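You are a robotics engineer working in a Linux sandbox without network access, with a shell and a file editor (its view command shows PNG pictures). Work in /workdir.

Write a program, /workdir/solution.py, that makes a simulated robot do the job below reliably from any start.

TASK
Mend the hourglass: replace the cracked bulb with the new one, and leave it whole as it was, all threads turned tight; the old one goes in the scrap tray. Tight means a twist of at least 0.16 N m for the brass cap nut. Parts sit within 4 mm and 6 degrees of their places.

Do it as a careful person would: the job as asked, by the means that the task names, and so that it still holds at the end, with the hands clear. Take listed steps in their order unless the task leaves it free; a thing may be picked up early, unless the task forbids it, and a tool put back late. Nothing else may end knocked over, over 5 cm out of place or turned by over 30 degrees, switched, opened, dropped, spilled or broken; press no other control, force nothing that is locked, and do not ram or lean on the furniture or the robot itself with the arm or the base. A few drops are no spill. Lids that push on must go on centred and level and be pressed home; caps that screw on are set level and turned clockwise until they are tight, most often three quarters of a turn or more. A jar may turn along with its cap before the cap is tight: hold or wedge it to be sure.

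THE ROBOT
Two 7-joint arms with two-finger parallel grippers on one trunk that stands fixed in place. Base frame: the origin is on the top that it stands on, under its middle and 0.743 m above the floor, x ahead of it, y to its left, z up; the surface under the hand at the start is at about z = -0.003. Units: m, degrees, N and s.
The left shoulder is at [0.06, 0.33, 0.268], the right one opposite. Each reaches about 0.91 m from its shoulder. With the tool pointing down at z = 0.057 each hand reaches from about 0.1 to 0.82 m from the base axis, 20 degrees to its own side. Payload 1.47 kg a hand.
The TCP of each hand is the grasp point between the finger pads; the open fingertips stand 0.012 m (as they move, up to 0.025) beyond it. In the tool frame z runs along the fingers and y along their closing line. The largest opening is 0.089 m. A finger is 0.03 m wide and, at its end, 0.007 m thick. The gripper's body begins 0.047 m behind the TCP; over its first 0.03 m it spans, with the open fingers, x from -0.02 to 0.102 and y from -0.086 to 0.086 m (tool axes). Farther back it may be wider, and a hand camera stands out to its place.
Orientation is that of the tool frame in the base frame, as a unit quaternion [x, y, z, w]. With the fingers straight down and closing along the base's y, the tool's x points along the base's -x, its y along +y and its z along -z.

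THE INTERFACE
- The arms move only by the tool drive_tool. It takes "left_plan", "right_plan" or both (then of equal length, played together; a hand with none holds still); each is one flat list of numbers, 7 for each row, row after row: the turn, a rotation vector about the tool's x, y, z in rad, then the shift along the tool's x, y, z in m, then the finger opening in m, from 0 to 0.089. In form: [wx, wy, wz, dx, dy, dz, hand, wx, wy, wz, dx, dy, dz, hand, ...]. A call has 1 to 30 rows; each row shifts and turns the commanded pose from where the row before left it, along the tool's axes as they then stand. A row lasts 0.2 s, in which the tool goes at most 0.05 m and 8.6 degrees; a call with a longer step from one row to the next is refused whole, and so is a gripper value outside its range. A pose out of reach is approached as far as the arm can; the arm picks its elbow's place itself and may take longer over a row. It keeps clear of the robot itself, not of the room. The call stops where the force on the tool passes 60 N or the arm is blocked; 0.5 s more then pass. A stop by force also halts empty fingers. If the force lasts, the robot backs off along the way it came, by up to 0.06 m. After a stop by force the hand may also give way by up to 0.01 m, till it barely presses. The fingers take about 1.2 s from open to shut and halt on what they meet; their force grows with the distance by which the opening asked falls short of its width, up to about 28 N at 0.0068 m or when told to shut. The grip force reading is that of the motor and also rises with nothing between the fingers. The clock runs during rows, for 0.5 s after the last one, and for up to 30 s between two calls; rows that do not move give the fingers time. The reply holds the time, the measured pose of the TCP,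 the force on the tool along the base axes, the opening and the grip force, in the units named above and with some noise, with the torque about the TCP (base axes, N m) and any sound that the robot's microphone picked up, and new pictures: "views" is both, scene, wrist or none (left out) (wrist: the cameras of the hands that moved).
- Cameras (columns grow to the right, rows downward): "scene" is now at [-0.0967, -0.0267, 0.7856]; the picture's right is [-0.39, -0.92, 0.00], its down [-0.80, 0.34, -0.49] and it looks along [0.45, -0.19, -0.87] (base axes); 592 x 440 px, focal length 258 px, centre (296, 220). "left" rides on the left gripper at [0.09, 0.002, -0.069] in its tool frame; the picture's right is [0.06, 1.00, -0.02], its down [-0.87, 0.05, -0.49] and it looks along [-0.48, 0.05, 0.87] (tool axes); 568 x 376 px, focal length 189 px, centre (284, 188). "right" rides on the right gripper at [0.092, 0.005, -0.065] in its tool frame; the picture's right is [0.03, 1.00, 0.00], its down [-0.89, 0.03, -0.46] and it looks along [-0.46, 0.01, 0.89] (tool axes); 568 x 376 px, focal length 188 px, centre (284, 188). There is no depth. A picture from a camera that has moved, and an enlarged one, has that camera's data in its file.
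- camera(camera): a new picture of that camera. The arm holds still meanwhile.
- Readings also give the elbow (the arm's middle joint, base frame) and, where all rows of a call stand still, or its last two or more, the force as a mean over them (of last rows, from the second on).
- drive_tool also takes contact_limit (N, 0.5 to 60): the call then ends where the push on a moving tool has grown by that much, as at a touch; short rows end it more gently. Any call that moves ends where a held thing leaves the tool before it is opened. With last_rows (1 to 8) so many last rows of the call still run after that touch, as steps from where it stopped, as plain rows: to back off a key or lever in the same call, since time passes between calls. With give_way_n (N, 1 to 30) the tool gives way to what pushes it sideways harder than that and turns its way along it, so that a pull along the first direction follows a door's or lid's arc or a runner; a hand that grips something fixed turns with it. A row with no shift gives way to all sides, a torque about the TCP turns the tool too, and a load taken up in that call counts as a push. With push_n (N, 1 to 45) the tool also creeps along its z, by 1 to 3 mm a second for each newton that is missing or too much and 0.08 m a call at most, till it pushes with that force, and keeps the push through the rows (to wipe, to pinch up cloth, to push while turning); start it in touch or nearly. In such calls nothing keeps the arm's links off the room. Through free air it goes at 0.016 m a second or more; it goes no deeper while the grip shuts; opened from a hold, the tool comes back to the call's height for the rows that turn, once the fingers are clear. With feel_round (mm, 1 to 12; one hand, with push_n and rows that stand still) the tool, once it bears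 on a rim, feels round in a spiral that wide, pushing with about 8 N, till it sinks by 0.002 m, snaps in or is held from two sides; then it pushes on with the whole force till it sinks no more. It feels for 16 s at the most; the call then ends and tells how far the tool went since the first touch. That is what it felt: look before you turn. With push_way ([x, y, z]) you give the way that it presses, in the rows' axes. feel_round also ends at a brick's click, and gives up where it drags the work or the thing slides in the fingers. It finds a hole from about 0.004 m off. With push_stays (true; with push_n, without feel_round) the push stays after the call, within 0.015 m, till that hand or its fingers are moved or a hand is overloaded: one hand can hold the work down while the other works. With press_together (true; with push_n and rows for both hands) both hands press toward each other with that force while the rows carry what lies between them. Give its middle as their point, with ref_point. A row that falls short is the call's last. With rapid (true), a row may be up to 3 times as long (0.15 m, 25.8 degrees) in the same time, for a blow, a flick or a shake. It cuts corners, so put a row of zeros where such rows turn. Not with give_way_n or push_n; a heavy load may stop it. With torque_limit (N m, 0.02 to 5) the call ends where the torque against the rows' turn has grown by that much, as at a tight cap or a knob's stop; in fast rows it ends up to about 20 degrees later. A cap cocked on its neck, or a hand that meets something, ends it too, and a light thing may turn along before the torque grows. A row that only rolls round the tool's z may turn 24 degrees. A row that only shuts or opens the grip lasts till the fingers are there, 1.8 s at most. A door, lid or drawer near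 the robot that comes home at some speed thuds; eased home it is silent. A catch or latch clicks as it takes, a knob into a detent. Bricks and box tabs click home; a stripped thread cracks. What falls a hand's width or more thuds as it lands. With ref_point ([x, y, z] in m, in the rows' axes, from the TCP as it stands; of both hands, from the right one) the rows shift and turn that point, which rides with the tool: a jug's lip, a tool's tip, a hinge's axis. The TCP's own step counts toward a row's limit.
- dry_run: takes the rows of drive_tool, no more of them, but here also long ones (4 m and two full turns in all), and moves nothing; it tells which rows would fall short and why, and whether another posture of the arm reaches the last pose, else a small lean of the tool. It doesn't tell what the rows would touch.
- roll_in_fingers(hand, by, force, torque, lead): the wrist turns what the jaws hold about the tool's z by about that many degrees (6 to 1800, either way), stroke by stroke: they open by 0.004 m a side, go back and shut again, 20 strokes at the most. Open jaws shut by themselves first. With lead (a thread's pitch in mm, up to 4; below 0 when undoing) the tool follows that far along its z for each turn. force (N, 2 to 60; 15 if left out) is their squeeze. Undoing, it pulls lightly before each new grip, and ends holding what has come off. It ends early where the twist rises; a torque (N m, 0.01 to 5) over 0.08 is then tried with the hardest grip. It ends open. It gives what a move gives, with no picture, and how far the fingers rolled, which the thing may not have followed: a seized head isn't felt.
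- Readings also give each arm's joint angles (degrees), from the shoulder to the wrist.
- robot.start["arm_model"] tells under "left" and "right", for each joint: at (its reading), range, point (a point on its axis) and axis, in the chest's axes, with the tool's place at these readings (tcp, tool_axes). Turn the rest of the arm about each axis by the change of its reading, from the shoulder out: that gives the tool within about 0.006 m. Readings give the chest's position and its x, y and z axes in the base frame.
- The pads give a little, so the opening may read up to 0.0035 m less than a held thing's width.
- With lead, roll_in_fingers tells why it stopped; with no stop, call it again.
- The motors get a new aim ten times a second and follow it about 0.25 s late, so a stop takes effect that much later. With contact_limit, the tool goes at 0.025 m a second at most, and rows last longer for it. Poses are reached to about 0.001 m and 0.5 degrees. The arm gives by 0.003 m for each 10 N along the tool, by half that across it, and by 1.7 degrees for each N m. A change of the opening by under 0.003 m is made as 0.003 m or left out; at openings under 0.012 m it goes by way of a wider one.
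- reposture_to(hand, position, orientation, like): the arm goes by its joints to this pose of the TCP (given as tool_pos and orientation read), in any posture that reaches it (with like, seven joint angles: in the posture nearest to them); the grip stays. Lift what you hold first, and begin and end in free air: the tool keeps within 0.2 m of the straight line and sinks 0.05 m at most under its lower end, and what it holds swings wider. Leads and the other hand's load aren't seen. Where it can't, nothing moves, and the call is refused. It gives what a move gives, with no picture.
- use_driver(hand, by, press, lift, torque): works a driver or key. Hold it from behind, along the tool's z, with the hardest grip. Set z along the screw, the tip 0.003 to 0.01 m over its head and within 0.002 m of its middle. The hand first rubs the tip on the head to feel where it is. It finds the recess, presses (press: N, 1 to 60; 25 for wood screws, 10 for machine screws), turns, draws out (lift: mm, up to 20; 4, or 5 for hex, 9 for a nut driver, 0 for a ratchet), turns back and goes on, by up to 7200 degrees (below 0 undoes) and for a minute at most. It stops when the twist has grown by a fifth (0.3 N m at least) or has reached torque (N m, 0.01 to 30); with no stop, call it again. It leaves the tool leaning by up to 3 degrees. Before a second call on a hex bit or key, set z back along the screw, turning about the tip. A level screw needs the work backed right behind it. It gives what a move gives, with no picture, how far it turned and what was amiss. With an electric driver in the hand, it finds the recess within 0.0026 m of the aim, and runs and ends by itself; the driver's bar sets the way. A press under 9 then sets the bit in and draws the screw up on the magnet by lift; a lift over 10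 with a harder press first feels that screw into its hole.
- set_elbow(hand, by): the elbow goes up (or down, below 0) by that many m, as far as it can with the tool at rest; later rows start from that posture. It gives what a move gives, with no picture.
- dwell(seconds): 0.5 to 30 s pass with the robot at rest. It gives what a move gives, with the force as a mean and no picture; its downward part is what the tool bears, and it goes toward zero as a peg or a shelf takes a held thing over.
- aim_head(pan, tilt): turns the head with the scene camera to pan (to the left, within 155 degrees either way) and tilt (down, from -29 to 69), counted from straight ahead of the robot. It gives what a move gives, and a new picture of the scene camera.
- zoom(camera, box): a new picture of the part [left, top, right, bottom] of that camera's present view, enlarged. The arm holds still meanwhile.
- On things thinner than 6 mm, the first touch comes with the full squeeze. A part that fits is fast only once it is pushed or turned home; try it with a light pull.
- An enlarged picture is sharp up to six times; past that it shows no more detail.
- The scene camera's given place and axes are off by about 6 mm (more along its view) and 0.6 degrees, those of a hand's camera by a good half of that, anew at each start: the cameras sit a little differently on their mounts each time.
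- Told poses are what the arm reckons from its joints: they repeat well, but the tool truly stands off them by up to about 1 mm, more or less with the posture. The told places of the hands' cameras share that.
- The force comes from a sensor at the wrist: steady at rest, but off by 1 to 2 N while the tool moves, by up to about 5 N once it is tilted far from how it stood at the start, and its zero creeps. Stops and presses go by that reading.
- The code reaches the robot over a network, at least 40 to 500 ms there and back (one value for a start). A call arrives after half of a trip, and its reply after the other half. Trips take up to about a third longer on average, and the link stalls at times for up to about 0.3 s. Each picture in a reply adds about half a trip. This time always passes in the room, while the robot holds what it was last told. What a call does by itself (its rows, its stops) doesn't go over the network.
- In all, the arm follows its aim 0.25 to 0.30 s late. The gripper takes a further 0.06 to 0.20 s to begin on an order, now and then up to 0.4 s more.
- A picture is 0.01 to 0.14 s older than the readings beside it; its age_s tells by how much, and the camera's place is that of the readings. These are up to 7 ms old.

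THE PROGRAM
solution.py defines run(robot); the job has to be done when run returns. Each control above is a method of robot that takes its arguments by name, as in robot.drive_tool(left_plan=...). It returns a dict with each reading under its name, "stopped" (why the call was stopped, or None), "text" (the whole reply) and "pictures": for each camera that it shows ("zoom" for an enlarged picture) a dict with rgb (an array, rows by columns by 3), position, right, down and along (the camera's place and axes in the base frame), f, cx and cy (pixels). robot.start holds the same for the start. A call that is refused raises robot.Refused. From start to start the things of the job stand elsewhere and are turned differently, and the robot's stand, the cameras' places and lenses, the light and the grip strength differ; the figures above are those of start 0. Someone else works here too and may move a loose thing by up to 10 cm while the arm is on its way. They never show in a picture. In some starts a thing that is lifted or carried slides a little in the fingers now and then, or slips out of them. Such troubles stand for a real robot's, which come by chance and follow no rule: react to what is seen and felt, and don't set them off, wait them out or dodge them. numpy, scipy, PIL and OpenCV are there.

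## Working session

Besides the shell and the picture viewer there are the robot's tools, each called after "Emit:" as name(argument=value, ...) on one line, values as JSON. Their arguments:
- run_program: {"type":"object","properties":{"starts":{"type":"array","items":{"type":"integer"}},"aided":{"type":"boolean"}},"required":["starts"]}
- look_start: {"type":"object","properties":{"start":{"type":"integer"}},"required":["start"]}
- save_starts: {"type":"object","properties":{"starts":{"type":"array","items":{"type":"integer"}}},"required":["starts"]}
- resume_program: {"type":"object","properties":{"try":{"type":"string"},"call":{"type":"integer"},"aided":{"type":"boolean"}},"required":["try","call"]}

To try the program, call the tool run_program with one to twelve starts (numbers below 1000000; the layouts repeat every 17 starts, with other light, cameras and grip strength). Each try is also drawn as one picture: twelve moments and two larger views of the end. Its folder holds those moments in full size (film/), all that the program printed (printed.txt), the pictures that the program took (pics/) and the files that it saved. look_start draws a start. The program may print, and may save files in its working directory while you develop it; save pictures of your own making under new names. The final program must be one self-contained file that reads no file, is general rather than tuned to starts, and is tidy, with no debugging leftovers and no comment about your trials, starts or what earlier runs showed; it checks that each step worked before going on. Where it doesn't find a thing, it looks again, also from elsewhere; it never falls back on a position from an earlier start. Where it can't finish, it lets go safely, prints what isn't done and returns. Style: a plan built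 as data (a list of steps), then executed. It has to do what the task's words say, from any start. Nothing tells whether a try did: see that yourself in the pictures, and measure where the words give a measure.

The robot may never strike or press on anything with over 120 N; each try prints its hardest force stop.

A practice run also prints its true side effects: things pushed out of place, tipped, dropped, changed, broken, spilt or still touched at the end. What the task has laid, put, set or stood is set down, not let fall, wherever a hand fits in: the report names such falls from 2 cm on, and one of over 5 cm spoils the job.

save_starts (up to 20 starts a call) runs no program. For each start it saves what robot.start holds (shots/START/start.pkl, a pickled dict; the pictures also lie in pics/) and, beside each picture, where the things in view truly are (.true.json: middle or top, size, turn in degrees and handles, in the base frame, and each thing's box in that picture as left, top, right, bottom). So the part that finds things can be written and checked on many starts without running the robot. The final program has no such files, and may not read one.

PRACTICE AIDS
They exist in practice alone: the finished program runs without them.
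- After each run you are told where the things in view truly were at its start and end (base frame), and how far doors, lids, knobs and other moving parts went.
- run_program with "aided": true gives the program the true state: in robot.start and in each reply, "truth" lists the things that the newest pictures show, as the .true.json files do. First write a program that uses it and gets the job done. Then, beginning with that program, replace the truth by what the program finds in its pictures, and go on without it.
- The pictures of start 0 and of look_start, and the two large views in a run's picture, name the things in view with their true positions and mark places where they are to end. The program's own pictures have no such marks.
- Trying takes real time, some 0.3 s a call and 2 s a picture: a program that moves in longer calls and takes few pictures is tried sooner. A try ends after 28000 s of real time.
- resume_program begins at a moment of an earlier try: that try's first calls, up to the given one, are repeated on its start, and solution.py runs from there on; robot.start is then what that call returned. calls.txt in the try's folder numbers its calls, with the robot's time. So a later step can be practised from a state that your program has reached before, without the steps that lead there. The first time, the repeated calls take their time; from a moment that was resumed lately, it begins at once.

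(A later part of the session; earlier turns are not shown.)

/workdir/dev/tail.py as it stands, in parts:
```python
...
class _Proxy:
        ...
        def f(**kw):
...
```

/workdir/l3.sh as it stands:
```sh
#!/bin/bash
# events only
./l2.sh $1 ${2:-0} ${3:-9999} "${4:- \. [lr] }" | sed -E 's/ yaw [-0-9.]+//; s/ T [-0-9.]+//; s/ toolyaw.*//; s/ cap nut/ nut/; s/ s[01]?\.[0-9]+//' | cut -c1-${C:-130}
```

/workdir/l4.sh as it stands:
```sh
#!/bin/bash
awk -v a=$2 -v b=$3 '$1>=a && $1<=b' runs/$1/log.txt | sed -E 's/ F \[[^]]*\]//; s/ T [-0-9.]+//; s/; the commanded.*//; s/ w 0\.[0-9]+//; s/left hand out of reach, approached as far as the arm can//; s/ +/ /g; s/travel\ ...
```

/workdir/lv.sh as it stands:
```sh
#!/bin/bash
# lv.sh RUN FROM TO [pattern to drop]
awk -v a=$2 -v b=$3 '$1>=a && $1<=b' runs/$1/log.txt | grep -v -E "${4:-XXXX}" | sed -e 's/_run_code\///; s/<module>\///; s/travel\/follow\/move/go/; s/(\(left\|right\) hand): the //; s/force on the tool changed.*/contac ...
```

Emit:
run_program(starts=[151,152,153,154,2,3,5,7,9,10,13,14], aided=true)

```text
start 151: the program ran to its end; ended at 1430 s after 810 calls; force stops 4, the hardest at 94 N; side effects: none; picture: runs/042_start151/film.png
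truly, at the start (base frame, m): hourglass stand middle [0.213, -0.026, 0.09], turned -77.0 degrees; new bulb middle [0.145, 0.095, 0.067], turned -67.0 degrees; walnut top plate middle [0.213, -0.026, 0.182], turned -77.0 degrees; brass cap nut middle [0.267, -0.014, 0.186], turned -77.0 degrees; brass cap nut middle [0.176, 0.015, 0.186], turned -77.0 degrees; brass cap nut middle [0.197, -0.079, 0.186], turned -77.0 degrees; cracked bulb middle [0.213, -0.026, 0.089], turned -77.0 degrees; scrap top [0.249, 0.442, -0.001], turned -88.0 degrees; leaflet middle [0.528, 0.279, 0.129], turned -95.0 degrees
truly, at the end (base frame, m): hourglass stand middle [0.214, -0.027, 0.09], turned -76.0 degrees; new bulb middle [0.145, 0.095, 0.067], turned -67.0 degrees; cork collar middle [0.214, -0.027, 0.158], turned -76.0 degrees; walnut top plate middle [0.408, -0.191, 0.012], turned 140.0 degrees; brass cap nut middle [0.275, -0.194, 0.004], turned 132.0 degrees; brass cap nut middle [0.395, -0.089, 0.004], turned 127.0 degrees; cracked bulb middle [0.214, -0.027, 0.089], turned -76.0 degrees; scrap top [0.249, 0.442, -0.001], turned -88.0 degrees; aloe plant middle [0.637, -0.253, 0.143], turned -89.0 degrees
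l (row 1 steps farther than a row can; nothing moved)
T766 the robot refused drive_tool (row 1 steps farther than a row can; nothing moved)
T768 the robot refused drive_tool (row 1 steps farther than a row can; nothing moved)
T770 the robot refused drive_tool (row 1 steps farther than a row can; nothing moved)
T772 the robot refused drive_tool (row 1 steps farther than a row can; nothing moved)
T774 the robot refused drive_tool (row 1 steps farther than a row can; nothing moved)
T776 the robot refused drive_tool (row 1 steps farther than a row can; nothing moved)
T778 the robot refused drive_tool (row 1 steps farther than a row can; nothing moved)
T780 the robot refused drive_tool (row 1 steps farther than a row can; nothing moved)
T782 the robot refused drive_tool (row 1 steps farther than a row can; nothing moved)
T784 the robot refused drive_tool (row 1 steps farther than a row can; nothing moved)
T786 the robot refused drive_tool (row 1 steps farther than a row can; nothing moved)
T788 the robot refused drive_tool (row 1 steps farther than a row can; nothing moved)
T790 the robot refused drive_tool (row 1 steps farther than a row can; nothing moved)
T792 the robot refused drive_tool (row 1 steps farther than a row can; nothing moved)
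T794 the robot refused drive_tool (row 1 steps farther than a row can; nothing moved)
T796 the robot refused drive_tool (row 1 steps farther than a row can; nothing moved)
T798 the robot refused drive_tool (row 1 steps farther than a row can; nothing moved)
T800 the robot refused drive_tool (row 1 steps farther than a row can; nothing moved)
T801 the hand does not get at the top plate
Could not take off the top plate, because the hand does not get at the top plate.
T804 the left arm fell short (out of reach)
T805 the robot refused drive_tool (row 2 steps farther than a row can; nothing moved)
T806 the robot refused drive_tool (row 2 steps farther than a row can; nothing moved)
T807 the robot refused drive_tool (row 2 steps farther than a row can; nothing moved)
T808 the robot refused drive_tool (row 2 steps farther than a row can; nothing moved)
T809 the robot refused drive_tool (row 2 steps farther than a row can; nothing moved)
T810 the robot refused drive_tool (row 2 steps farther than a row can; nothing moved)
Not done: take off the top plate; take off the cork collar; put the cracked bulb in the scrap tray; see that the cracked bulb stays in the tray; put in the new bulb; put on the cork collar; put on the top plate.

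start 152: the program ran to its end; ended at 1365 s after 600 calls; force stops 0; side effects: none; picture: runs/042_start152/film.png
truly, at the start (base frame, m): hourglass stand middle [0.235, -0.276, 0.076], turned -119.0 degrees; new bulb middle [0.41, -0.196, 0.056], turned 150.0 degrees; walnut top plate middle [0.235, -0.276, 0.158], turned -119.0 degrees; brass cap nut middle [0.279, -0.3, 0.162], turned -119.0 degrees; brass cap nut middle [0.235, -0.226, 0.162], turned -119.0 degrees; brass cap nut middle [0.193, -0.301, 0.162], turned -119.0 degrees; cracked bulb middle [0.235, -0.276, 0.075], turned -119.0 degrees; scrap top [0.293, 0.162, -0.005], turned -108.0 degrees; leaflet middle [0.527, 0.125, 0.118], turned -101.0 degrees; cork rest middle [0.264, 0.001, -0.001], turned -107.0 degrees; scrap tray middle [0.293, 0.162, 0.008], turned -108.0 degrees
truly, at the end (base frame, m): hourglass stand middle [0.272, -0.197, 0.076], turned -118.0 degrees; new bulb middle [0.272, -0.198, 0.075], turned 92.0 degrees; cork collar middle [0.272, -0.198, 0.137], turned -100.0 degrees; walnut top plate middle [0.272, -0.197, 0.158], turned -118.0 degrees; brass cap nut middle [0.35, 0.345, -0.001], turned 174.0 degrees; brass cap nut middle [0.169, -0.077, -0.001], turned 2.0 degrees; brass cap nut middle [0.321, 0.42, -0.001], turned 110.0 degrees; cracked bulb middle [0.299, 0.158, 0.06], turned -68.0 degrees; scrap top [0.293, 0.162, -0.005], turned -108.0 degrees; cork rest middle [0.261, 0.001, -0.001], turned -108.0 degrees; scrap tray middle [0.293, 0.162, 0.008], turned -108.0 degrees
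T294 the top plate slipped out of the fingers
T313 the top plate slipped out of the fingers
T441 the new bulb slipped out of the fingers
T548 the top plate slipped out of the fingers
The hourglass is mended.

start 153: the program ran to its end; ended at 1040 s after 549 calls; force stops 0; side effects: none; picture: runs/042_start153/film.png
truly, at the start (base frame, m): hourglass stand middle [0.311, -0.408, 0.088], turned -111.0 degrees; new bulb middle [0.336, -0.179, 0.066], turned 14.0 degrees; walnut top plate middle [0.311, -0.408, 0.176], turned -111.0 degrees; brass cap nut middle [0.361, -0.427, 0.18], turned -111.0 degrees; brass cap nut middle [0.303, -0.355, 0.18], turned -111.0 degrees; brass cap nut middle [0.27, -0.441, 0.18], turned -111.0 degrees; cracked bulb middle [0.311, -0.408, 0.087], turned -111.0 degrees; scrap top [0.243, 0.127, 0.001], turned -71.0 degrees; cork rest middle [0.252, -0.048, 0.005], turned -81.0 degrees; leaflet middle [0.573, -0.045, 0.124], turned -68.0 degrees; scrap tray middle [0.243, 0.127, 0.013], turned -71.0 degrees
truly, at the end (base frame, m): hourglass stand middle [0.308, -0.409, 0.088], turned -110.0 degrees; new bulb middle [0.308, -0.409, 0.087], turned -38.0 degrees; walnut top plate middle [0.308, -0.41, 0.176], turned -110.0 degrees; brass cap nut middle [0.426, -0.526, 0.005], turned 82.0 degrees; cracked bulb middle [0.25, 0.146, 0.07], turned -80.0 degrees; scrap top [0.243, 0.127, 0.001], turned -71.0 degrees; drilled log middle [0.221, 0.803, 0.03], turned -84.0 degrees; cane bundle middle [0.136, 0.793, 0.029], turned -84.0 degrees; cork rest middle [0.252, -0.048, 0.005], turned -81.0 degrees
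T229 the top plate slipped out of the fingers
T340 the new bulb slipped out of the fingers
T506 the top plate slipped out of the fingers
The hourglass is mended.

start 154: the program ran to its end; ended at 1320 s after 584 calls; force stops 0; side effects: none; picture: runs/042_start154/film.png
truly, at the start (base frame, m): hourglass stand middle [0.237, -0.2, 0.078], turned -133.0 degrees; new bulb middle [0.378, -0.035, 0.058], turned -2.0 degrees; walnut top plate middle [0.237, -0.2, 0.158], turned -133.0 degrees; brass cap nut middle [0.272, -0.233, 0.162], turned -133.0 degrees; brass cap nut middle [0.248, -0.153, 0.162], turned -133.0 degrees; brass cap nut middle [0.191, -0.214, 0.162], turned -133.0 degrees; cracked bulb middle [0.237, -0.2, 0.077], turned -133.0 degrees; scrap top [0.288, 0.203, -0.001], turned -109.0 degrees; leaflet middle [0.566, -0.065, 0.12], turned -106.0 degrees; cork rest middle [0.3, -0.032, 0.003], turned -90.0 degrees; aloe plant middle [0.607, -0.551, 0.143], turned -94.0 degrees; scrap tray middle [0.288, 0.203, 0.01], turned -109.0 degrees
truly, at the end (base frame, m): hourglass stand middle [0.278, -0.201, 0.078], turned -132.0 degrees; new bulb middle [0.279, -0.201, 0.077], turned 110.0 degrees; walnut top plate middle [0.278, -0.202, 0.158], turned -132.0 degrees; brass cap nut middle [0.215, 0.031, 0.003], turned 13.0 degrees; brass cap nut middle [0.186, -0.06, 0.003], turned 91.0 degrees; brass cap nut middle [0.425, 0.135, 0.003], turned -78.0 degrees; cracked bulb middle [0.286, 0.205, 0.062], turned -62.0 degrees; scrap top [0.288, 0.203, -0.001], turned -109.0 degrees; cork rest middle [0.3, -0.032, 0.003], turned -90.0 degrees; aloe plant middle [0.607, -0.551, 0.143], turned -94.0 degrees; leaflet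 middle [0.566, -0.065, 0.12], turned -106.0 degrees
T300 the cork collar slipped out of the fingers
T391 the new bulb slipped out of the fingers
T535 the top plate slipped out of the fingers
The hourglass is mended.

start 2: the program ran to its end; ended at 2072 s after 987 calls; force stops 0; side effects: none; picture: runs/042_start2/film.png
truly, at the start (base frame, m): hourglass stand middle [0.323, -0.112, 0.086], turned -99.0 degrees; new bulb middle [0.167, 0.083, 0.064], turned -36.0 degrees; walnut top plate middle [0.323, -0.112, 0.176], turned -99.0 degrees; brass cap nut middle [0.376, -0.121, 0.18], turned -99.0 degrees; brass cap nut middle [0.303, -0.062, 0.18], turned -99.0 degrees; brass cap nut middle [0.289, -0.155, 0.18], turned -99.0 degrees; cracked bulb middle [0.323, -0.112, 0.085], turned -99.0 degrees; scrap top [0.303, 0.28, -0.003], turned -91.0 degrees; leaflet middle [0.605, 0.085, 0.122], turned -106.0 degrees; cork rest middle [0.333, 0.101, 0.002], turned -52.0 degrees; scrap tray middle [0.303, 0.28, 0.009], turned -91.0 degrees
truly, at the end (base frame, m): 
T250 the top plate slipped out of the fingers
T372 the new bulb slipped out of the fingers
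T562 the new bulb does not stay upright
T729 the new bulb does not stay upright
T915 the top plate slipped out of the fingers
The hourglass is mended.

start 3: the program ran to its end; ended at 1006 s after 415 calls; force stops 0; side effects: none; picture: runs/042_start3/film.png
truly, at the start (base frame, m): hourglass stand middle [0.332, -0.125, 0.089], turned -64.0 degrees; new bulb middle [0.234, 0.064, 0.066], turned -127.0 degrees; walnut top plate middle [0.332, -0.125, 0.182], turned -64.0 degrees; brass cap nut middle [0.383, -0.1, 0.187], turned -64.0 degrees; brass cap nut middle [0.286, -0.093, 0.187], turned -64.0 degrees; brass cap nut middle [0.328, -0.181, 0.187], turned -64.0 degrees; cracked bulb middle [0.332, -0.125, 0.088], turned -64.0 degrees; scrap top [0.269, 0.446, -0.003], turned -91.0 degrees; aloe plant middle [0.628, -0.289, 0.141], turned -91.0 degrees; leaflet middle [0.578, 0.214, 0.117], turned -94.0 degrees
truly, at the end (base frame, m): hourglass stand middle [0.332, -0.124, 0.089], turned -65.0 degrees; new bulb middle [0.234, 0.064, 0.066], turned -127.0 degrees; walnut top plate middle [0.323, -0.123, 0.202], turned -67.0 degrees; brass cap nut middle [0.365, 0.074, 0.002], turned -160.0 degrees; brass cap nut middle [0.35, 0.15, 0.002], turned -155.0 degrees; brass cap nut middle [0.38, 0.225, 0.002], turned -168.0 degrees; cracked bulb middle [0.332, -0.124, 0.088], turned -65.0 degrees; scrap top [0.269, 0.446, -0.003], turned -91.0 degrees; aloe plant middle [0.628, -0.289, 0.141], turned -91.0 degrees; leaflet middle [0.578, 0.214, 0.117], turned -94.0 degrees; cork rest middle [0.253, 0.259, 0.002], turned -71.0 degrees; scrap tray middle [0.269, 0.446, 0.01], turned -91.0 degrees
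T202 the top plate slipped out of the fingers
T251 the stand is nowhere to be seen
T284 the stand is nowhere to be seen
T314 the stand is nowhere to be seen
T348 the stand is nowhere to be seen
T380 the stand is nowhere to be seen
T413 the stand is nowhere to be seen
Could not take off the cork collar, because the stand is nowhere to be seen.
Not done: take off the cork collar; put the cracked bulb in the scrap tray; see that the cracked bulb stays in the tray; put in the new bulb; put on the cork collar; put on the top plate.

start 5: the program ran to its end; ended at 1215 s after 588 calls; force stops 0; side effects: none; picture: runs/042_start5/film.png
truly, at the start (base frame, m): hourglass stand middle [0.227, -0.201, 0.083], turned -92.0 degrees; new bulb middle [0.264, -0.041, 0.062], turned -114.0 degrees; walnut top plate middle [0.227, -0.201, 0.17], turned -92.0 degrees; brass cap nut middle [0.279, -0.202, 0.174], turned -92.0 degrees; brass cap nut middle [0.202, -0.155, 0.174], turned -92.0 degrees; brass cap nut middle [0.199, -0.245, 0.174], turned -92.0 degrees; cracked bulb middle [0.227, -0.201, 0.082], turned -92.0 degrees; scrap top [0.314, 0.29, -0.003], turned -109.0 degrees; leaflet middle [0.6, 0.013, 0.125], turned -93.0 degrees; cork rest middle [0.319, 0.092, 0.001], turned -102.0 degrees
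truly, at the end (base frame, m): hourglass stand middle [0.266, -0.189, 0.083], turned -92.0 degrees; new bulb middle [0.266, -0.189, 0.082], turned 167.0 degrees; cork collar middle [0.267, -0.19, 0.148], turned -89.0 degrees; walnut top plate middle [0.266, -0.188, 0.17], turned -92.0 degrees; brass cap nut middle [0.372, -0.058, 0.002], turned -177.0 degrees; brass cap nut middle [0.201, 0.09, 0.002], turned 137.0 degrees; brass cap nut middle [0.409, -0.104, 0.002], turned -56.0 degrees; cracked bulb middle [0.311, 0.29, 0.065], turned -39.0 degrees; scrap top [0.314, 0.29, -0.003], turned -109.0 degrees; cork rest middle [0.319, 0.092, 0.001], turned -102.0 degrees; aloe plant middle [0.599, -0.476, 0.141], turned -97.0 degrees; leaflet middle [0.6, 0.013, 0.125], turned -93.0 degrees
T260 the top plate slipped out of the fingers
T370 the new bulb slipped out of the fingers
T537 the top plate slipped out of the fingers
The hourglass is mended.

start 7: the program ran to its end; ended at 935 s after 449 calls; force stops 0; side effects: none; picture: runs/042_start7/film.png
truly, at the start (base frame, m): hourglass stand middle [0.288, 0.044, 0.083], turned -69.0 degrees; new bulb middle [0.358, 0.288, 0.062], turned 169.0 degrees; walnut top plate middle [0.288, 0.044, 0.172], turned -69.0 degrees; brass cap nut middle [0.338, 0.063, 0.177], turned -69.0 degrees; brass cap nut middle [0.247, 0.078, 0.177], turned -69.0 degrees; brass cap nut middle [0.28, -0.008, 0.177], turned -69.0 degrees; cracked bulb middle [0.288, 0.044, 0.083], turned -69.0 degrees; scrap top [0.238, 0.472, -0.003], turned -85.0 degrees; leaflet middle [0.535, 0.27, 0.121], turned -86.0 degrees; cork rest middle [0.247, 0.248, 0.001], turned 89.0 degrees; scrap tray middle [0.238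, 0.472, 0.008], turned -85.0 degrees; aloe plant middle [0.602, -0.261, 0.14], turned -91.0 degrees
truly, at the end (base frame, m): hourglass stand middle [0.287, 0.044, 0.083], turned -68.0 degrees; new bulb middle [0.276, -0.197, 0.062], turned -100.0 degrees; cork collar middle [0.35, -0.181, -0.002], turned -106.0 degrees; walnut top plate middle [0.485, -0.075, 0.009], turned -20.0 degrees; brass cap nut middle [0.38, -0.104, 0.001], turned 117.0 degrees; brass cap nut middle [0.305, -0.12, 0.001], turned 178.0 degrees; brass cap nut middle [0.232, -0.134, 0.001], turned -168.0 degrees; cracked bulb middle [0.396, 0.599, 0.062], turned -50.0 degrees; scrap top [0.238, 0.472, -0.003], turned -85.0 degrees; leaflet middle [0.536, 0.27, 0.121], turned -86.0 degrees; cork rest middle [0.247, 0.248, 0.001], turned 89.0 degrees
T280 the cracked bulb slipped out of the fingers
T300 something is in the way of the fingers at the cracked bulb
T322 the new bulb is no longer where it was seen
T380 the hand does not get at the cracked bulb
T406 the hand does not get the cracked bulb over the scrap tray
T436 the hand does not get the cracked bulb over the scrap tray
Could not put the cracked bulb in the scrap tray, because the hand does not get the cracked bulb over the scrap tray.
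Not done: put the cracked bulb in the scrap tray; see that the cracked bulb stays in the tray; put in the new bulb; put on the cork collar; put on the top plate.

start 9: the program ran to its end; ended at 1150 s after 523 calls; force stops 0; side effects: none; picture: runs/042_start9/film.png
truly, at the start (base frame, m): hourglass stand middle [0.188, -0.239, 0.076], turned -87.0 degrees; new bulb middle [0.323, -0.168, 0.056], turned -95.0 degrees; walnut top plate middle [0.188, -0.239, 0.158], turned -87.0 degrees; brass cap nut middle [0.238, -0.236, 0.162], turned -87.0 degrees; brass cap nut middle [0.161, -0.197, 0.162], turned -87.0 degrees; brass cap nut middle [0.166, -0.283, 0.162], turned -87.0 degrees; cracked bulb middle [0.188, -0.239, 0.075], turned -87.0 degrees; scrap top [0.264, 0.217, -0.004], turned -99.0 degrees; aloe plant middle [0.649, -0.503, 0.139], turned -89.0 degrees; cork rest middle [0.319, -0.025, -0.001], turned -134.0 degrees
truly, at the end (base frame, m): hourglass stand middle [0.178, -0.107, 0.076], turned -88.0 degrees; new bulb middle [0.323, -0.168, 0.056], turned -95.0 degrees; cork collar middle [0.32, 0.405, -0.003], turned -6.0 degrees; walnut top plate middle [0.44, 0.314, 0.007], turned 9.0 degrees; brass cap nut middle [0.228, 0.047, -0.001], turned 82.0 degrees; brass cap nut middle [0.366, 0.09, -0.001], turned 87.0 degrees; brass cap nut middle [0.41, 0.165, -0.001], turned -43.0 degrees; cracked bulb middle [0.5, 0.465, 0.015], turned 177.0 degrees; scrap top [0.264, 0.218, -0.004], turned -99.0 degrees; scrap tray middle [0.264, 0.218, 0.008], turned -99.0 degrees
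T364 the cracked bulb slipped out of the fingers
T386 the hand does not get the cracked bulb over the scrap tray
T417 the hand does not get the cracked bulb over the scrap tray
T449 the hand does not get the cracked bulb over the scrap tray
T481 the hand does not get the cracked bulb over the scrap tray
T511 the hand does not get the cracked bulb over the scrap tray
Could not put the cracked bulb in the scrap tray, because the hand does not get the cracked bulb over the scrap tray.
Not done: put the cracked bulb in the scrap tray; see that the cracked bulb stays in the tray; put in the new bulb; put on the cork collar; put on the top plate.

start 10: the program ran to its end; ended at 2814 s after 1313 calls; force stops 1, the hardest at 73 N; side effects: hg plate was dropped, not set down; picture: runs/042_start10/film.png
truly, at the start (base frame, m): hourglass stand middle [0.321, -0.139, 0.09], turned -66.0 degrees; new bulb middle [0.258, 0.085, 0.068], turned 100.0 degrees; walnut top plate middle [0.321, -0.139, 0.182], turned -66.0 degrees; brass cap nut middle [0.371, -0.117, 0.187], turned -66.0 degrees; brass cap nut middle [0.276, -0.107, 0.187], turned -66.0 degrees; brass cap nut middle [0.315, -0.194, 0.187], turned -66.0 degrees; cracked bulb middle [0.321, -0.139, 0.089], turned -66.0 degrees; scrap top [0.297, 0.377, 0.0], turned -80.0 degrees; leaflet middle [0.519, 0.193, 0.133], turned -90.0 degrees; cork rest middle [0.31, 0.176, 0.004], turned -116.0 degrees
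truly, at the end (base frame, m): hourglass stand middle [0.321, -0.139, 0.09], turned -66.0 degrees; new bulb middle [0.258, 0.085, 0.068], turned 100.0 degrees; cork collar middle [0.322, -0.141, 0.159], turned -66.0 degrees; walnut top plate middle [0.337, -0.068, 0.069], turned -58.0 degrees; brass cap nut middle [0.215, -0.016, 0.005], turned 98.0 degrees; brass cap nut middle [0.169, -0.091, 0.005], turned 51.0 degrees; brass cap nut middle [0.336, 0.03, 0.005], turned 57.0 degrees; cracked bulb middle [0.321, -0.14, 0.089], turned -66.0 degrees; scrap top [0.297, 0.377, 0.0], turned -80.0 degrees; aloe plant middle [0.636, -0.33, 0.143], turned -91.0 degrees; leaflet middle [0.522, 0.194, 0.133], turned -89.0 degrees; scrap tray middle [0.297, 0.377, 0.012], turned -80.0 degrees
T234 the top plate slipped out of the fingers
T339 the left arm fell short (stopped in row 14 (right hand): the force on the tool passed its limit at 73 N (the r
T347 the left arm fell short (out of reach)
T349 the left arm fell short (out of reach)
T380 the left arm fell short (out of reach)
T382 the left arm fell short (out of reach)
T451 the top plate is nowhere to be seen
T513 the left arm fell short (out of reach)
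T587 the left arm fell short (out of reach)
T589 the robot refused drive_tool (row 12 steps farther than a row can; nothing moved)
T652 the top plate is nowhere to be seen
T723 the left arm fell short (out of reach)
T725 the left arm fell short (out of reach)
T795 the left arm fell short (out of reach)
T797 the left arm fell short (out of reach)
T874 the top plate is nowhere to be seen
T943 the left arm fell short (out of reach)
T946 the left arm fell short (out of reach)
T1013 the left arm fell short (out of reach)
T1015 the left arm fell short (out of reach)
T1029 the left arm fell short (out of reach)
T1098 the top plate is nowhere to be seen
T1241 the left arm fell short (out of reach)
T1242 there is no clear way for the hand
T1311 the top plate is nowhere to be seen
Could not take off the top plate, because the top plate is nowhere to be seen.
Not done: take off the top plate; take off the cork collar; put the cracked bulb in the scrap tray; see that the cracked bulb stays in the tray; put in the new bulb; put on the cork collar; put on the top plate.

start 13: the program ran to its end; ended at 1295 s after 650 calls; force stops 0; side effects: none; picture: runs/042_start13/film.png
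truly, at the start (base frame, m): hourglass stand middle [0.282, -0.145, 0.082], turned -146.0 degrees; new bulb middle [0.115, -0.048, 0.061], turned 4.0 degrees; walnut top plate middle [0.282, -0.145, 0.168], turned -146.0 degrees; brass cap nut middle [0.311, -0.188, 0.173], turned -146.0 degrees; brass cap nut middle [0.305, -0.098, 0.173], turned -146.0 degrees; brass cap nut middle [0.23, -0.149, 0.173], turned -146.0 degrees; cracked bulb middle [0.282, -0.145, 0.081], turned -146.0 degrees; scrap top [0.267, 0.211, -0.003], turned -108.0 degrees; leaflet middle [0.572, 0.002, 0.124], turned -82.0 degrees; cork rest middle [0.323, 0.012, 0.001], turned -117.0 degrees; scrap tray middle [0.267, 0.211, 0.008], turned -108.0 degrees
truly, at the end (base frame, m): hourglass stand middle [0.286, -0.144, 0.082], turned -142.0 degrees; new bulb middle [0.286, -0.145, 0.081], turned -20.0 degrees; walnut top plate middle [0.287, -0.144, 0.168], turned -143.0 degrees; brass cap nut middle [0.216, 0.045, 0.001], turned 108.0 degrees; brass cap nut middle [0.396, 0.322, 0.001], turned -133.0 degrees; brass cap nut middle [0.471, 0.33, 0.001], turned -159.0 degrees; cracked bulb middle [0.263, 0.213, 0.064], turned 65.0 degrees; scrap top [0.262, 0.211, -0.003], turned -106.0 degrees; cork rest middle [0.314, -0.001, 0.001], turned -121.0 degrees; aloe plant middle [0.603, -0.53, 0.14], turned -93.0 degrees; leaflet middle [0.574, 0.002, 0.124], turned -82.0 degrees; scrap tray middle [0.262, 0.211, 0.008], turned -106.0 degrees
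T258 the cracked bulb slipped out of the fingers
T279 the hand does not get the cracked bulb over the scrap tray
T311 the hand does not get the cracked bulb over the scrap tray
T389 the new bulb slipped out of the fingers
T571 the top plate slipped out of the fingers
The hourglass is mended.

start 14: the program ran to its end; ended at 1121 s after 571 calls; force stops 0; side effects: none; picture: runs/042_start14/film.png
truly, at the start (base frame, m): hourglass stand middle [0.316, 0.166, 0.079], turned -58.0 degrees; new bulb middle [0.336, 0.278, 0.059], turned -79.0 degrees; walnut top plate middle [0.316, 0.166, 0.161], turned -58.0 degrees; brass cap nut middle [0.358, 0.192, 0.165], turned -58.0 degrees; brass cap nut middle [0.273, 0.189, 0.165], turned -58.0 degrees; brass cap nut middle [0.318, 0.117, 0.165], turned -58.0 degrees; cracked bulb middle [0.316, 0.166, 0.078], turned -58.0 degrees; leaflet middle [0.581, 0.314, 0.123], turned -78.0 degrees; scrap tray middle [0.204, 0.521, 0.011], turned -100.0 degrees
truly, at the end (base frame, m): hourglass stand middle [0.314, 0.165, 0.079], turned -56.0 degrees; new bulb middle [0.313, 0.164, 0.078], turned -159.0 degrees; cork collar middle [0.313, 0.164, 0.14], turned -30.0 degrees; walnut top plate middle [0.314, 0.164, 0.161], turned -56.0 degrees; brass cap nut middle [0.409, 0.015, 0.003], turned -163.0 degrees; brass cap nut middle [0.335, -0.015, 0.003], turned -115.0 degrees; brass cap nut middle [0.23, 0.0, 0.003], turned -171.0 degrees; cracked bulb middle [0.202, 0.518, 0.063], turned 143.0 degrees; scrap top [0.204, 0.521, -0.001], turned -100.0 degrees; cork rest middle [0.197, 0.331, 0.003], turned -67.0 degrees; leaflet middle [0.581, 0.314, 0.123], turned -78.0 degrees; scrap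 tray middle [0.204, 0.521, 0.011], turned -100.0 degrees
T237 the cork collar slipped out of the fingers
T422 the cork collar is no longer where it was seen
T497 the top plate slipped out of the fingers
The hourglass is mended.
```

```bash
cd /workdir; cat l2.sh; grep -n "FORCED\|TROUBLE\|force on the tool passed" runs/042_start151/log.txt | grep -v "refused" | cut -c1-150 | head -30
```

```text
#!/bin/bash
W=${W:-200} ./lv.sh $1 $2 $3 "${4:-XXXX}" | sed -E 's/ \. ([lr]) ([a-z_]+\/)?/ \1 /; s/ q \[[^]]*\]//; s/ e0\.[0-9]+//; s/STOP in row/S/; s/; the commanded.*//' | cut -d' ' -f2,4-
236: 222  455.1 FORCED DROP top plate 9 28
239: 223  459.8 TROUBLE the top plate slipped out of the fingers
258: 241  500.2 TROUBLE the finger does not get under the top plate
470: 465  897.6 TROUBLE the second cap nut is nowhere to be seen
531: 535 1024.0   . l follow/move/_dplay 12 [ 0.4279 -0.1904  0.301 ] tw-32 F [1.4, 0.1, -1.0] T -0.05 w 0.0884 e0.45 q [56, 43, -8, 43, 10, 98, -36] 
532: 535 1024.0 TROUBLE the left arm fell short (stopped in row 10 (right hand): the force on the tool passed its limit at 74 N (the readings are from
666: 669 1265.0 TROUBLE the second cap nut is nowhere to be seen
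702: 709 1344.3   . l follow/move/_dplay 15 [ 0.3194 -0.2461  0.3039] tw54 F [-18.9, -22.7, 4.7] T -2.64 w 0.0884 e0.43 q [74, 47, -14, 36, 3, 102, 52
703: 709 1344.3 TROUBLE the left arm fell short (stopped in row 12 (left hand): the force on the tool passed its limit at 94 N (the readings are from 
707: 711 1351.8 TROUBLE the left arm fell short (out of reach)
715: 717 1364.8 TROUBLE the left arm fell short (out of reach)
718: 719 1369.6 TROUBLE the left arm fell short (out of reach)
723: 723 1374.4   . l follow/move/_dplay 18 [ 0.3408 -0.1867  0.3234] tw24 F [1.5, -1.4, 2.6] T 0.11 w 0.0884 e0.43 q [83, 53, -74, 41, 57, 119, 6] oF
724: 723 1374.4 TROUBLE the left arm fell short (stopped in row 7 (left hand): the force on the tool passed its limit at 88 N (the readings are from a
745: 738 1377.7 TROUBLE the hand does not get at the top plate
752: 747 1396.3   . l follow/move/_dplay 24 [ 0.4136 -0.1444  0.3835] tw-58 F [-24.1, 10.0, 1.3] T -2.77 w 0.0876 e0.49 q [45, 31, 14, 48, -4, 101, -5
753: 747 1396.3 TROUBLE the left arm fell short (stopped in row 18 (right hand): the force on the tool passed its limit at 76 N (the readings are from
762: 754 1408.2 TROUBLE the left arm fell short (stopped in row 16 (left hand): the arm was blocked (hand on the other arm); the commanded pose is now
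829: 801 1408.2 TROUBLE the hand does not get at the top plate
833: 804 1430.0 TROUBLE the left arm fell short (out of reach)
```

```bash
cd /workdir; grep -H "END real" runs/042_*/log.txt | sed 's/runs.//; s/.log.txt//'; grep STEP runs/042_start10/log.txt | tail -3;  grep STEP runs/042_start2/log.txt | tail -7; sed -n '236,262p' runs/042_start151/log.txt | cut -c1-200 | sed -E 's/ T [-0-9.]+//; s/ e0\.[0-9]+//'
```

```text
042_start10:1313 2813.5 END real 2782
042_start13: 650 1295.2 END real 1316
042_start14: 571 1120.8 END real 1150
042_start151: 810 1430.0 END real 1517
042_start152: 600 1364.7 END real 1366
042_start153: 549 1040.0 END real 1128
042_start154: 584 1319.1 END real 1352
042_start2: 987 2071.9 END real 1975
042_start3: 415 1006.1 END real 1023
042_start5: 588 1214.4 END real 1291
042_start7: 449  934.8 END real 1054
042_start9: 523 1150.3 END real 1211
 127  242.9 STEP 9 take off the second cap nut real 310
 173  345.3 STEP 10 take off the third cap nut real 435
 219  447.6 STEP 11 take off the top plate real 553
 234  490.4 STEP 11 take off the top plate real 619
 293  602.6 STEP 12 take off the cork collar real 708
 310  635.9 STEP 13 put the cracked bulb in the scrap tray real 736
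 333  682.7 STEP 14 see that the cracked bulb stays in the tray real 776
 344  698.6 STEP 15 put in the new bulb real 787
 864 1854.4 STEP 16 put on the cork collar real 1807
 897 1906.3 STEP 17 put on the top plate real 1848
 222  455.1 FORCED DROP top plate 9 28
 223  459.8   . l follow/move/_dplay 14 [ 0.3402 -0.0595  0.2519] tw15 F [-0.2, -0.1, -0.1] w 0.0 q [68, 1, -14, 111, 0, 68, 15] {'heard': 'thud'}
 223  459.8 SOUND ['heard: thud']
 223  459.8 TROUBLE the top plate slipped out of the fingers
 224  461.2   . l _lg/let_go/_dplay 2 [ 0.3402 -0.0595  0.2518] tw15 F [-0.2, -0.1, -0.2] w 0.0128 q [68, 1, -14, 111, 0, 68, 15]
 225  462.2   . l follow/move/_dplay 2 [ 0.3398 -0.06    0.2701] tw15 F [-0.2, -0.1, -0.2] w 0.0128 q [68, 1, -14, 109, 0, 71, 15]
 226  465.2   . l follow/move/_dplay 7 [ 0.3396 -0.17    0.2956] tw-30 F [0.0, -0.5, -0.3] w 0.0876 q [69, 20, -10, 81, 3, 80, -32]
 228  468.2   . l follow/move/_dplay 11 [ 0.2443 -0.0044  0.2966] tw-149 F [0.0, -0.2, -0.1] w 0.0876 q [82, -20, -18, 124, -6, 75, -143]
 229  468.2 sight top plate 0.25 [ 0.2696 -0.1041  0.0111] t12
 229  468.2 sight top plate 0.62 [ 0.4089 -0.187   0.0111] t12
 230  475.6   . l follow/move/_dplay 10 [ 0.4054 -0.1854  0.2804] tw-88 F [0.0, 0.0, -0.2] w 0.0876 q [73, 33, -26, 66, 14, 84, -95]
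 232  478.8   . l follow/move/_dplay 12 [ 0.4051 -0.1858  0.2807] tw88 F [0.0, -0.1, 0.1] w 0.0876 q [87, 41, -54, 64, 32, 89, 72]
 233  478.8 fit right_way_up stand 0.04 [ 0.4073 -0.189   0.0148] y0.4 t0.8 s1.066 moved [0. 0. 0.] err [ 193.3 -162.    19.8] yaw -13.6 tilt 0
 233  478.8 examine top plate True 0.57 [ 0.4073 -0.1891 -0.0066] t179 h-95 err [-0.7 -2.1 -1.6] yaw 10.0 tilt 180
 234  481.5   . l straighten/straighten/reposture 0 [ 0.406  -0.1846  0.2805] tw88 F [-0.2, -0.3, -0.3] w 0.0876 q [71, 32, -24, 66, 13, 84, 81]
 235  483.1   . l follow/move/_dplay 5 [ 0.3902 -0.0937  0.2692] tw62 F [-0.1, 0.0, -0.4] w 0.0392 q [72, 13, -23, 96, 5, 73, 59]
 236  485.5   . l gather/move/_dplay 7 [ 0.3899 -0.0939  0.2694] tw62 F [-0.1, 1.1, 0.3] w 0.0392 q [78, -9, -28, 134, 66, 21, 3]
 237  492.1   . l gather/creep/_dplay 30 [ 0.3901 -0.0943  0.1201] tw63 F [0.1, 1.0, 0.4] w 0.0392 q [82, 13, -34, 133, 110, 31, -39]
 238  495.5   . l gather/creep/_dplay 13 [ 0.3902 -0.0942  0.0557] tw63 F [-0.1, 0.7, 0.5] w 0.0392 q [79, 24, -32, 132, 122, 38, -49]
 239  496.3   . l settle/move/_dplay 1 [ 0.39   -0.0935  0.0569] tw62 F [-0.1, 0.7, 0.4] w 0.0392 q [79, 24, -32, 132, 122, 38, -49]
 240  498.4   . l gather/scoop/_dplay 9 [ 0.3929 -0.1105  0.0458] tw63 F [-0.3, 0.4, 2.7] w 0.0392 q [80, 28, -33, 129, 124, 39, -48] STOP in row 8 (left hand): the force on the tool chan
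 241  500.2   . l scoop/move/_dplay 6 [ 0.3902 -0.0921  0.0552] tw62 F [0.0, 0.8, 0.2] w 0.0392 q [80, 24, -34, 132, 122, 39, -49]
 241  500.2 TROUBLE the finger does not get under the top plate
 242  503.1   . l unlean/move/_dplay 11 [ 0.3894 -0.0914  0.2705] tw62 F [-0.1, 0.9, 0.3] w 0.0392 q [79, -10, -29, 135, 65, 20, 3]
 243  505.2   . l unlean/move/_dplay 7 [ 0.3894 -0.0909  0.2704] tw62 F [-0.1, -0.1, -0.1] w 0.0392 q [69, 12, -19, 96, 4, 73, 59]
 244  507.8   . l follow/move/_dplay 6 [ 0.4067 -0.078   0.296 ] tw140 F [-0.4, -0.2, -0.1] w 0.088 q [75, 12, -29, 92, 6, 77, 135]
 246  511.8   . l follow/move/_dplay 16 [ 0.2999 -0.2156  0.2958] tw-99 F [-0.2, 0.1, -0.2] w 0.088 q [57, 25, 12, 73, -5, 82, -96]
```

```bash
cd /workdir && ./l3.sh 042_start151 241 300 | head -30; python - <<'E'
import cv2,numpy as np
ims=[cv2.imread(f'runs/042_start{s}/film.png')[600:] for s in (151,3,10)]
cv2.imwrite('v/f.png',np.vstack(ims))
E
```

```text
241 TROUBLE the finger does not get under the top plate
247 sight top plate .63 [ .4091 -.1919 .0111] t12
251 fit right_way_up stand .05 [ .4077 -.1933 .0152] y0.4 t1.1 moved [. . .] err [ 193.7 -166.3 20.2] tilt 0
251 examine top plate True .58 [ .4077 -.1933 -.0063] t179 h-108 err [-.3 -2.3 -1.3] tilt 180
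255 fit match second nut .18 [ .3523 -.1651 -.0042] y-65.6 t0.0 moved [ 1.7 -.4 -.2] err [ .3 -1.1 .8] tilt 0
260 sight second nut .26 [ .3394 -.1496 .0064] t90
264 examine second nut False .23 [ .3528 -.1419 -.0038] t92 h-54 err [ .8 22.1 1.2] tilt 0
264 sight second nut .22 [ .2269 -.0728 .0352] t90
270 examine second nut False .22 [ .232 -.0596 .024 ] t90 h-63 err [-43. 134.4 29. ] tilt 0
270 sight second nut .22 [ .2539 -.0278 .0352] t90
278 fit match second nut .23 [ .2438 -.0093 .0244] y-.0 t0.0 moved [-1.1 .3 -.4] err [-151.2 79.7 29.4] tilt 0
278 examine second nut False .23 [ .245 -.0097 .0248] t1 h-138 err [-150. 79.3 29.8] tilt 0
278 sight second nut .21 [ .4398 -.12 .0064] t90
282 examine second nut False .19 [ .4522 -.1207 -.003 ] t81 h63 err [ 57.2 -31.7 2. ] tilt 0
287 sight second nut .36 [ .385 -.188 .1049] t137
291 examine second nut False .20 [ .3852 -.1699 .0902] t139 h-119 err [33.2 -5.9 95.2] tilt 0
291 sight second nut .30 [ .463 -.2562 .0117] t137
297 examine second nut False .16 [ .4485 -.2402 -.0043] t88 h133 err [ 96.5 -76.2 .7] tilt 0
297 sight second nut .28 [ .4772 -.242 .0117] t137
```

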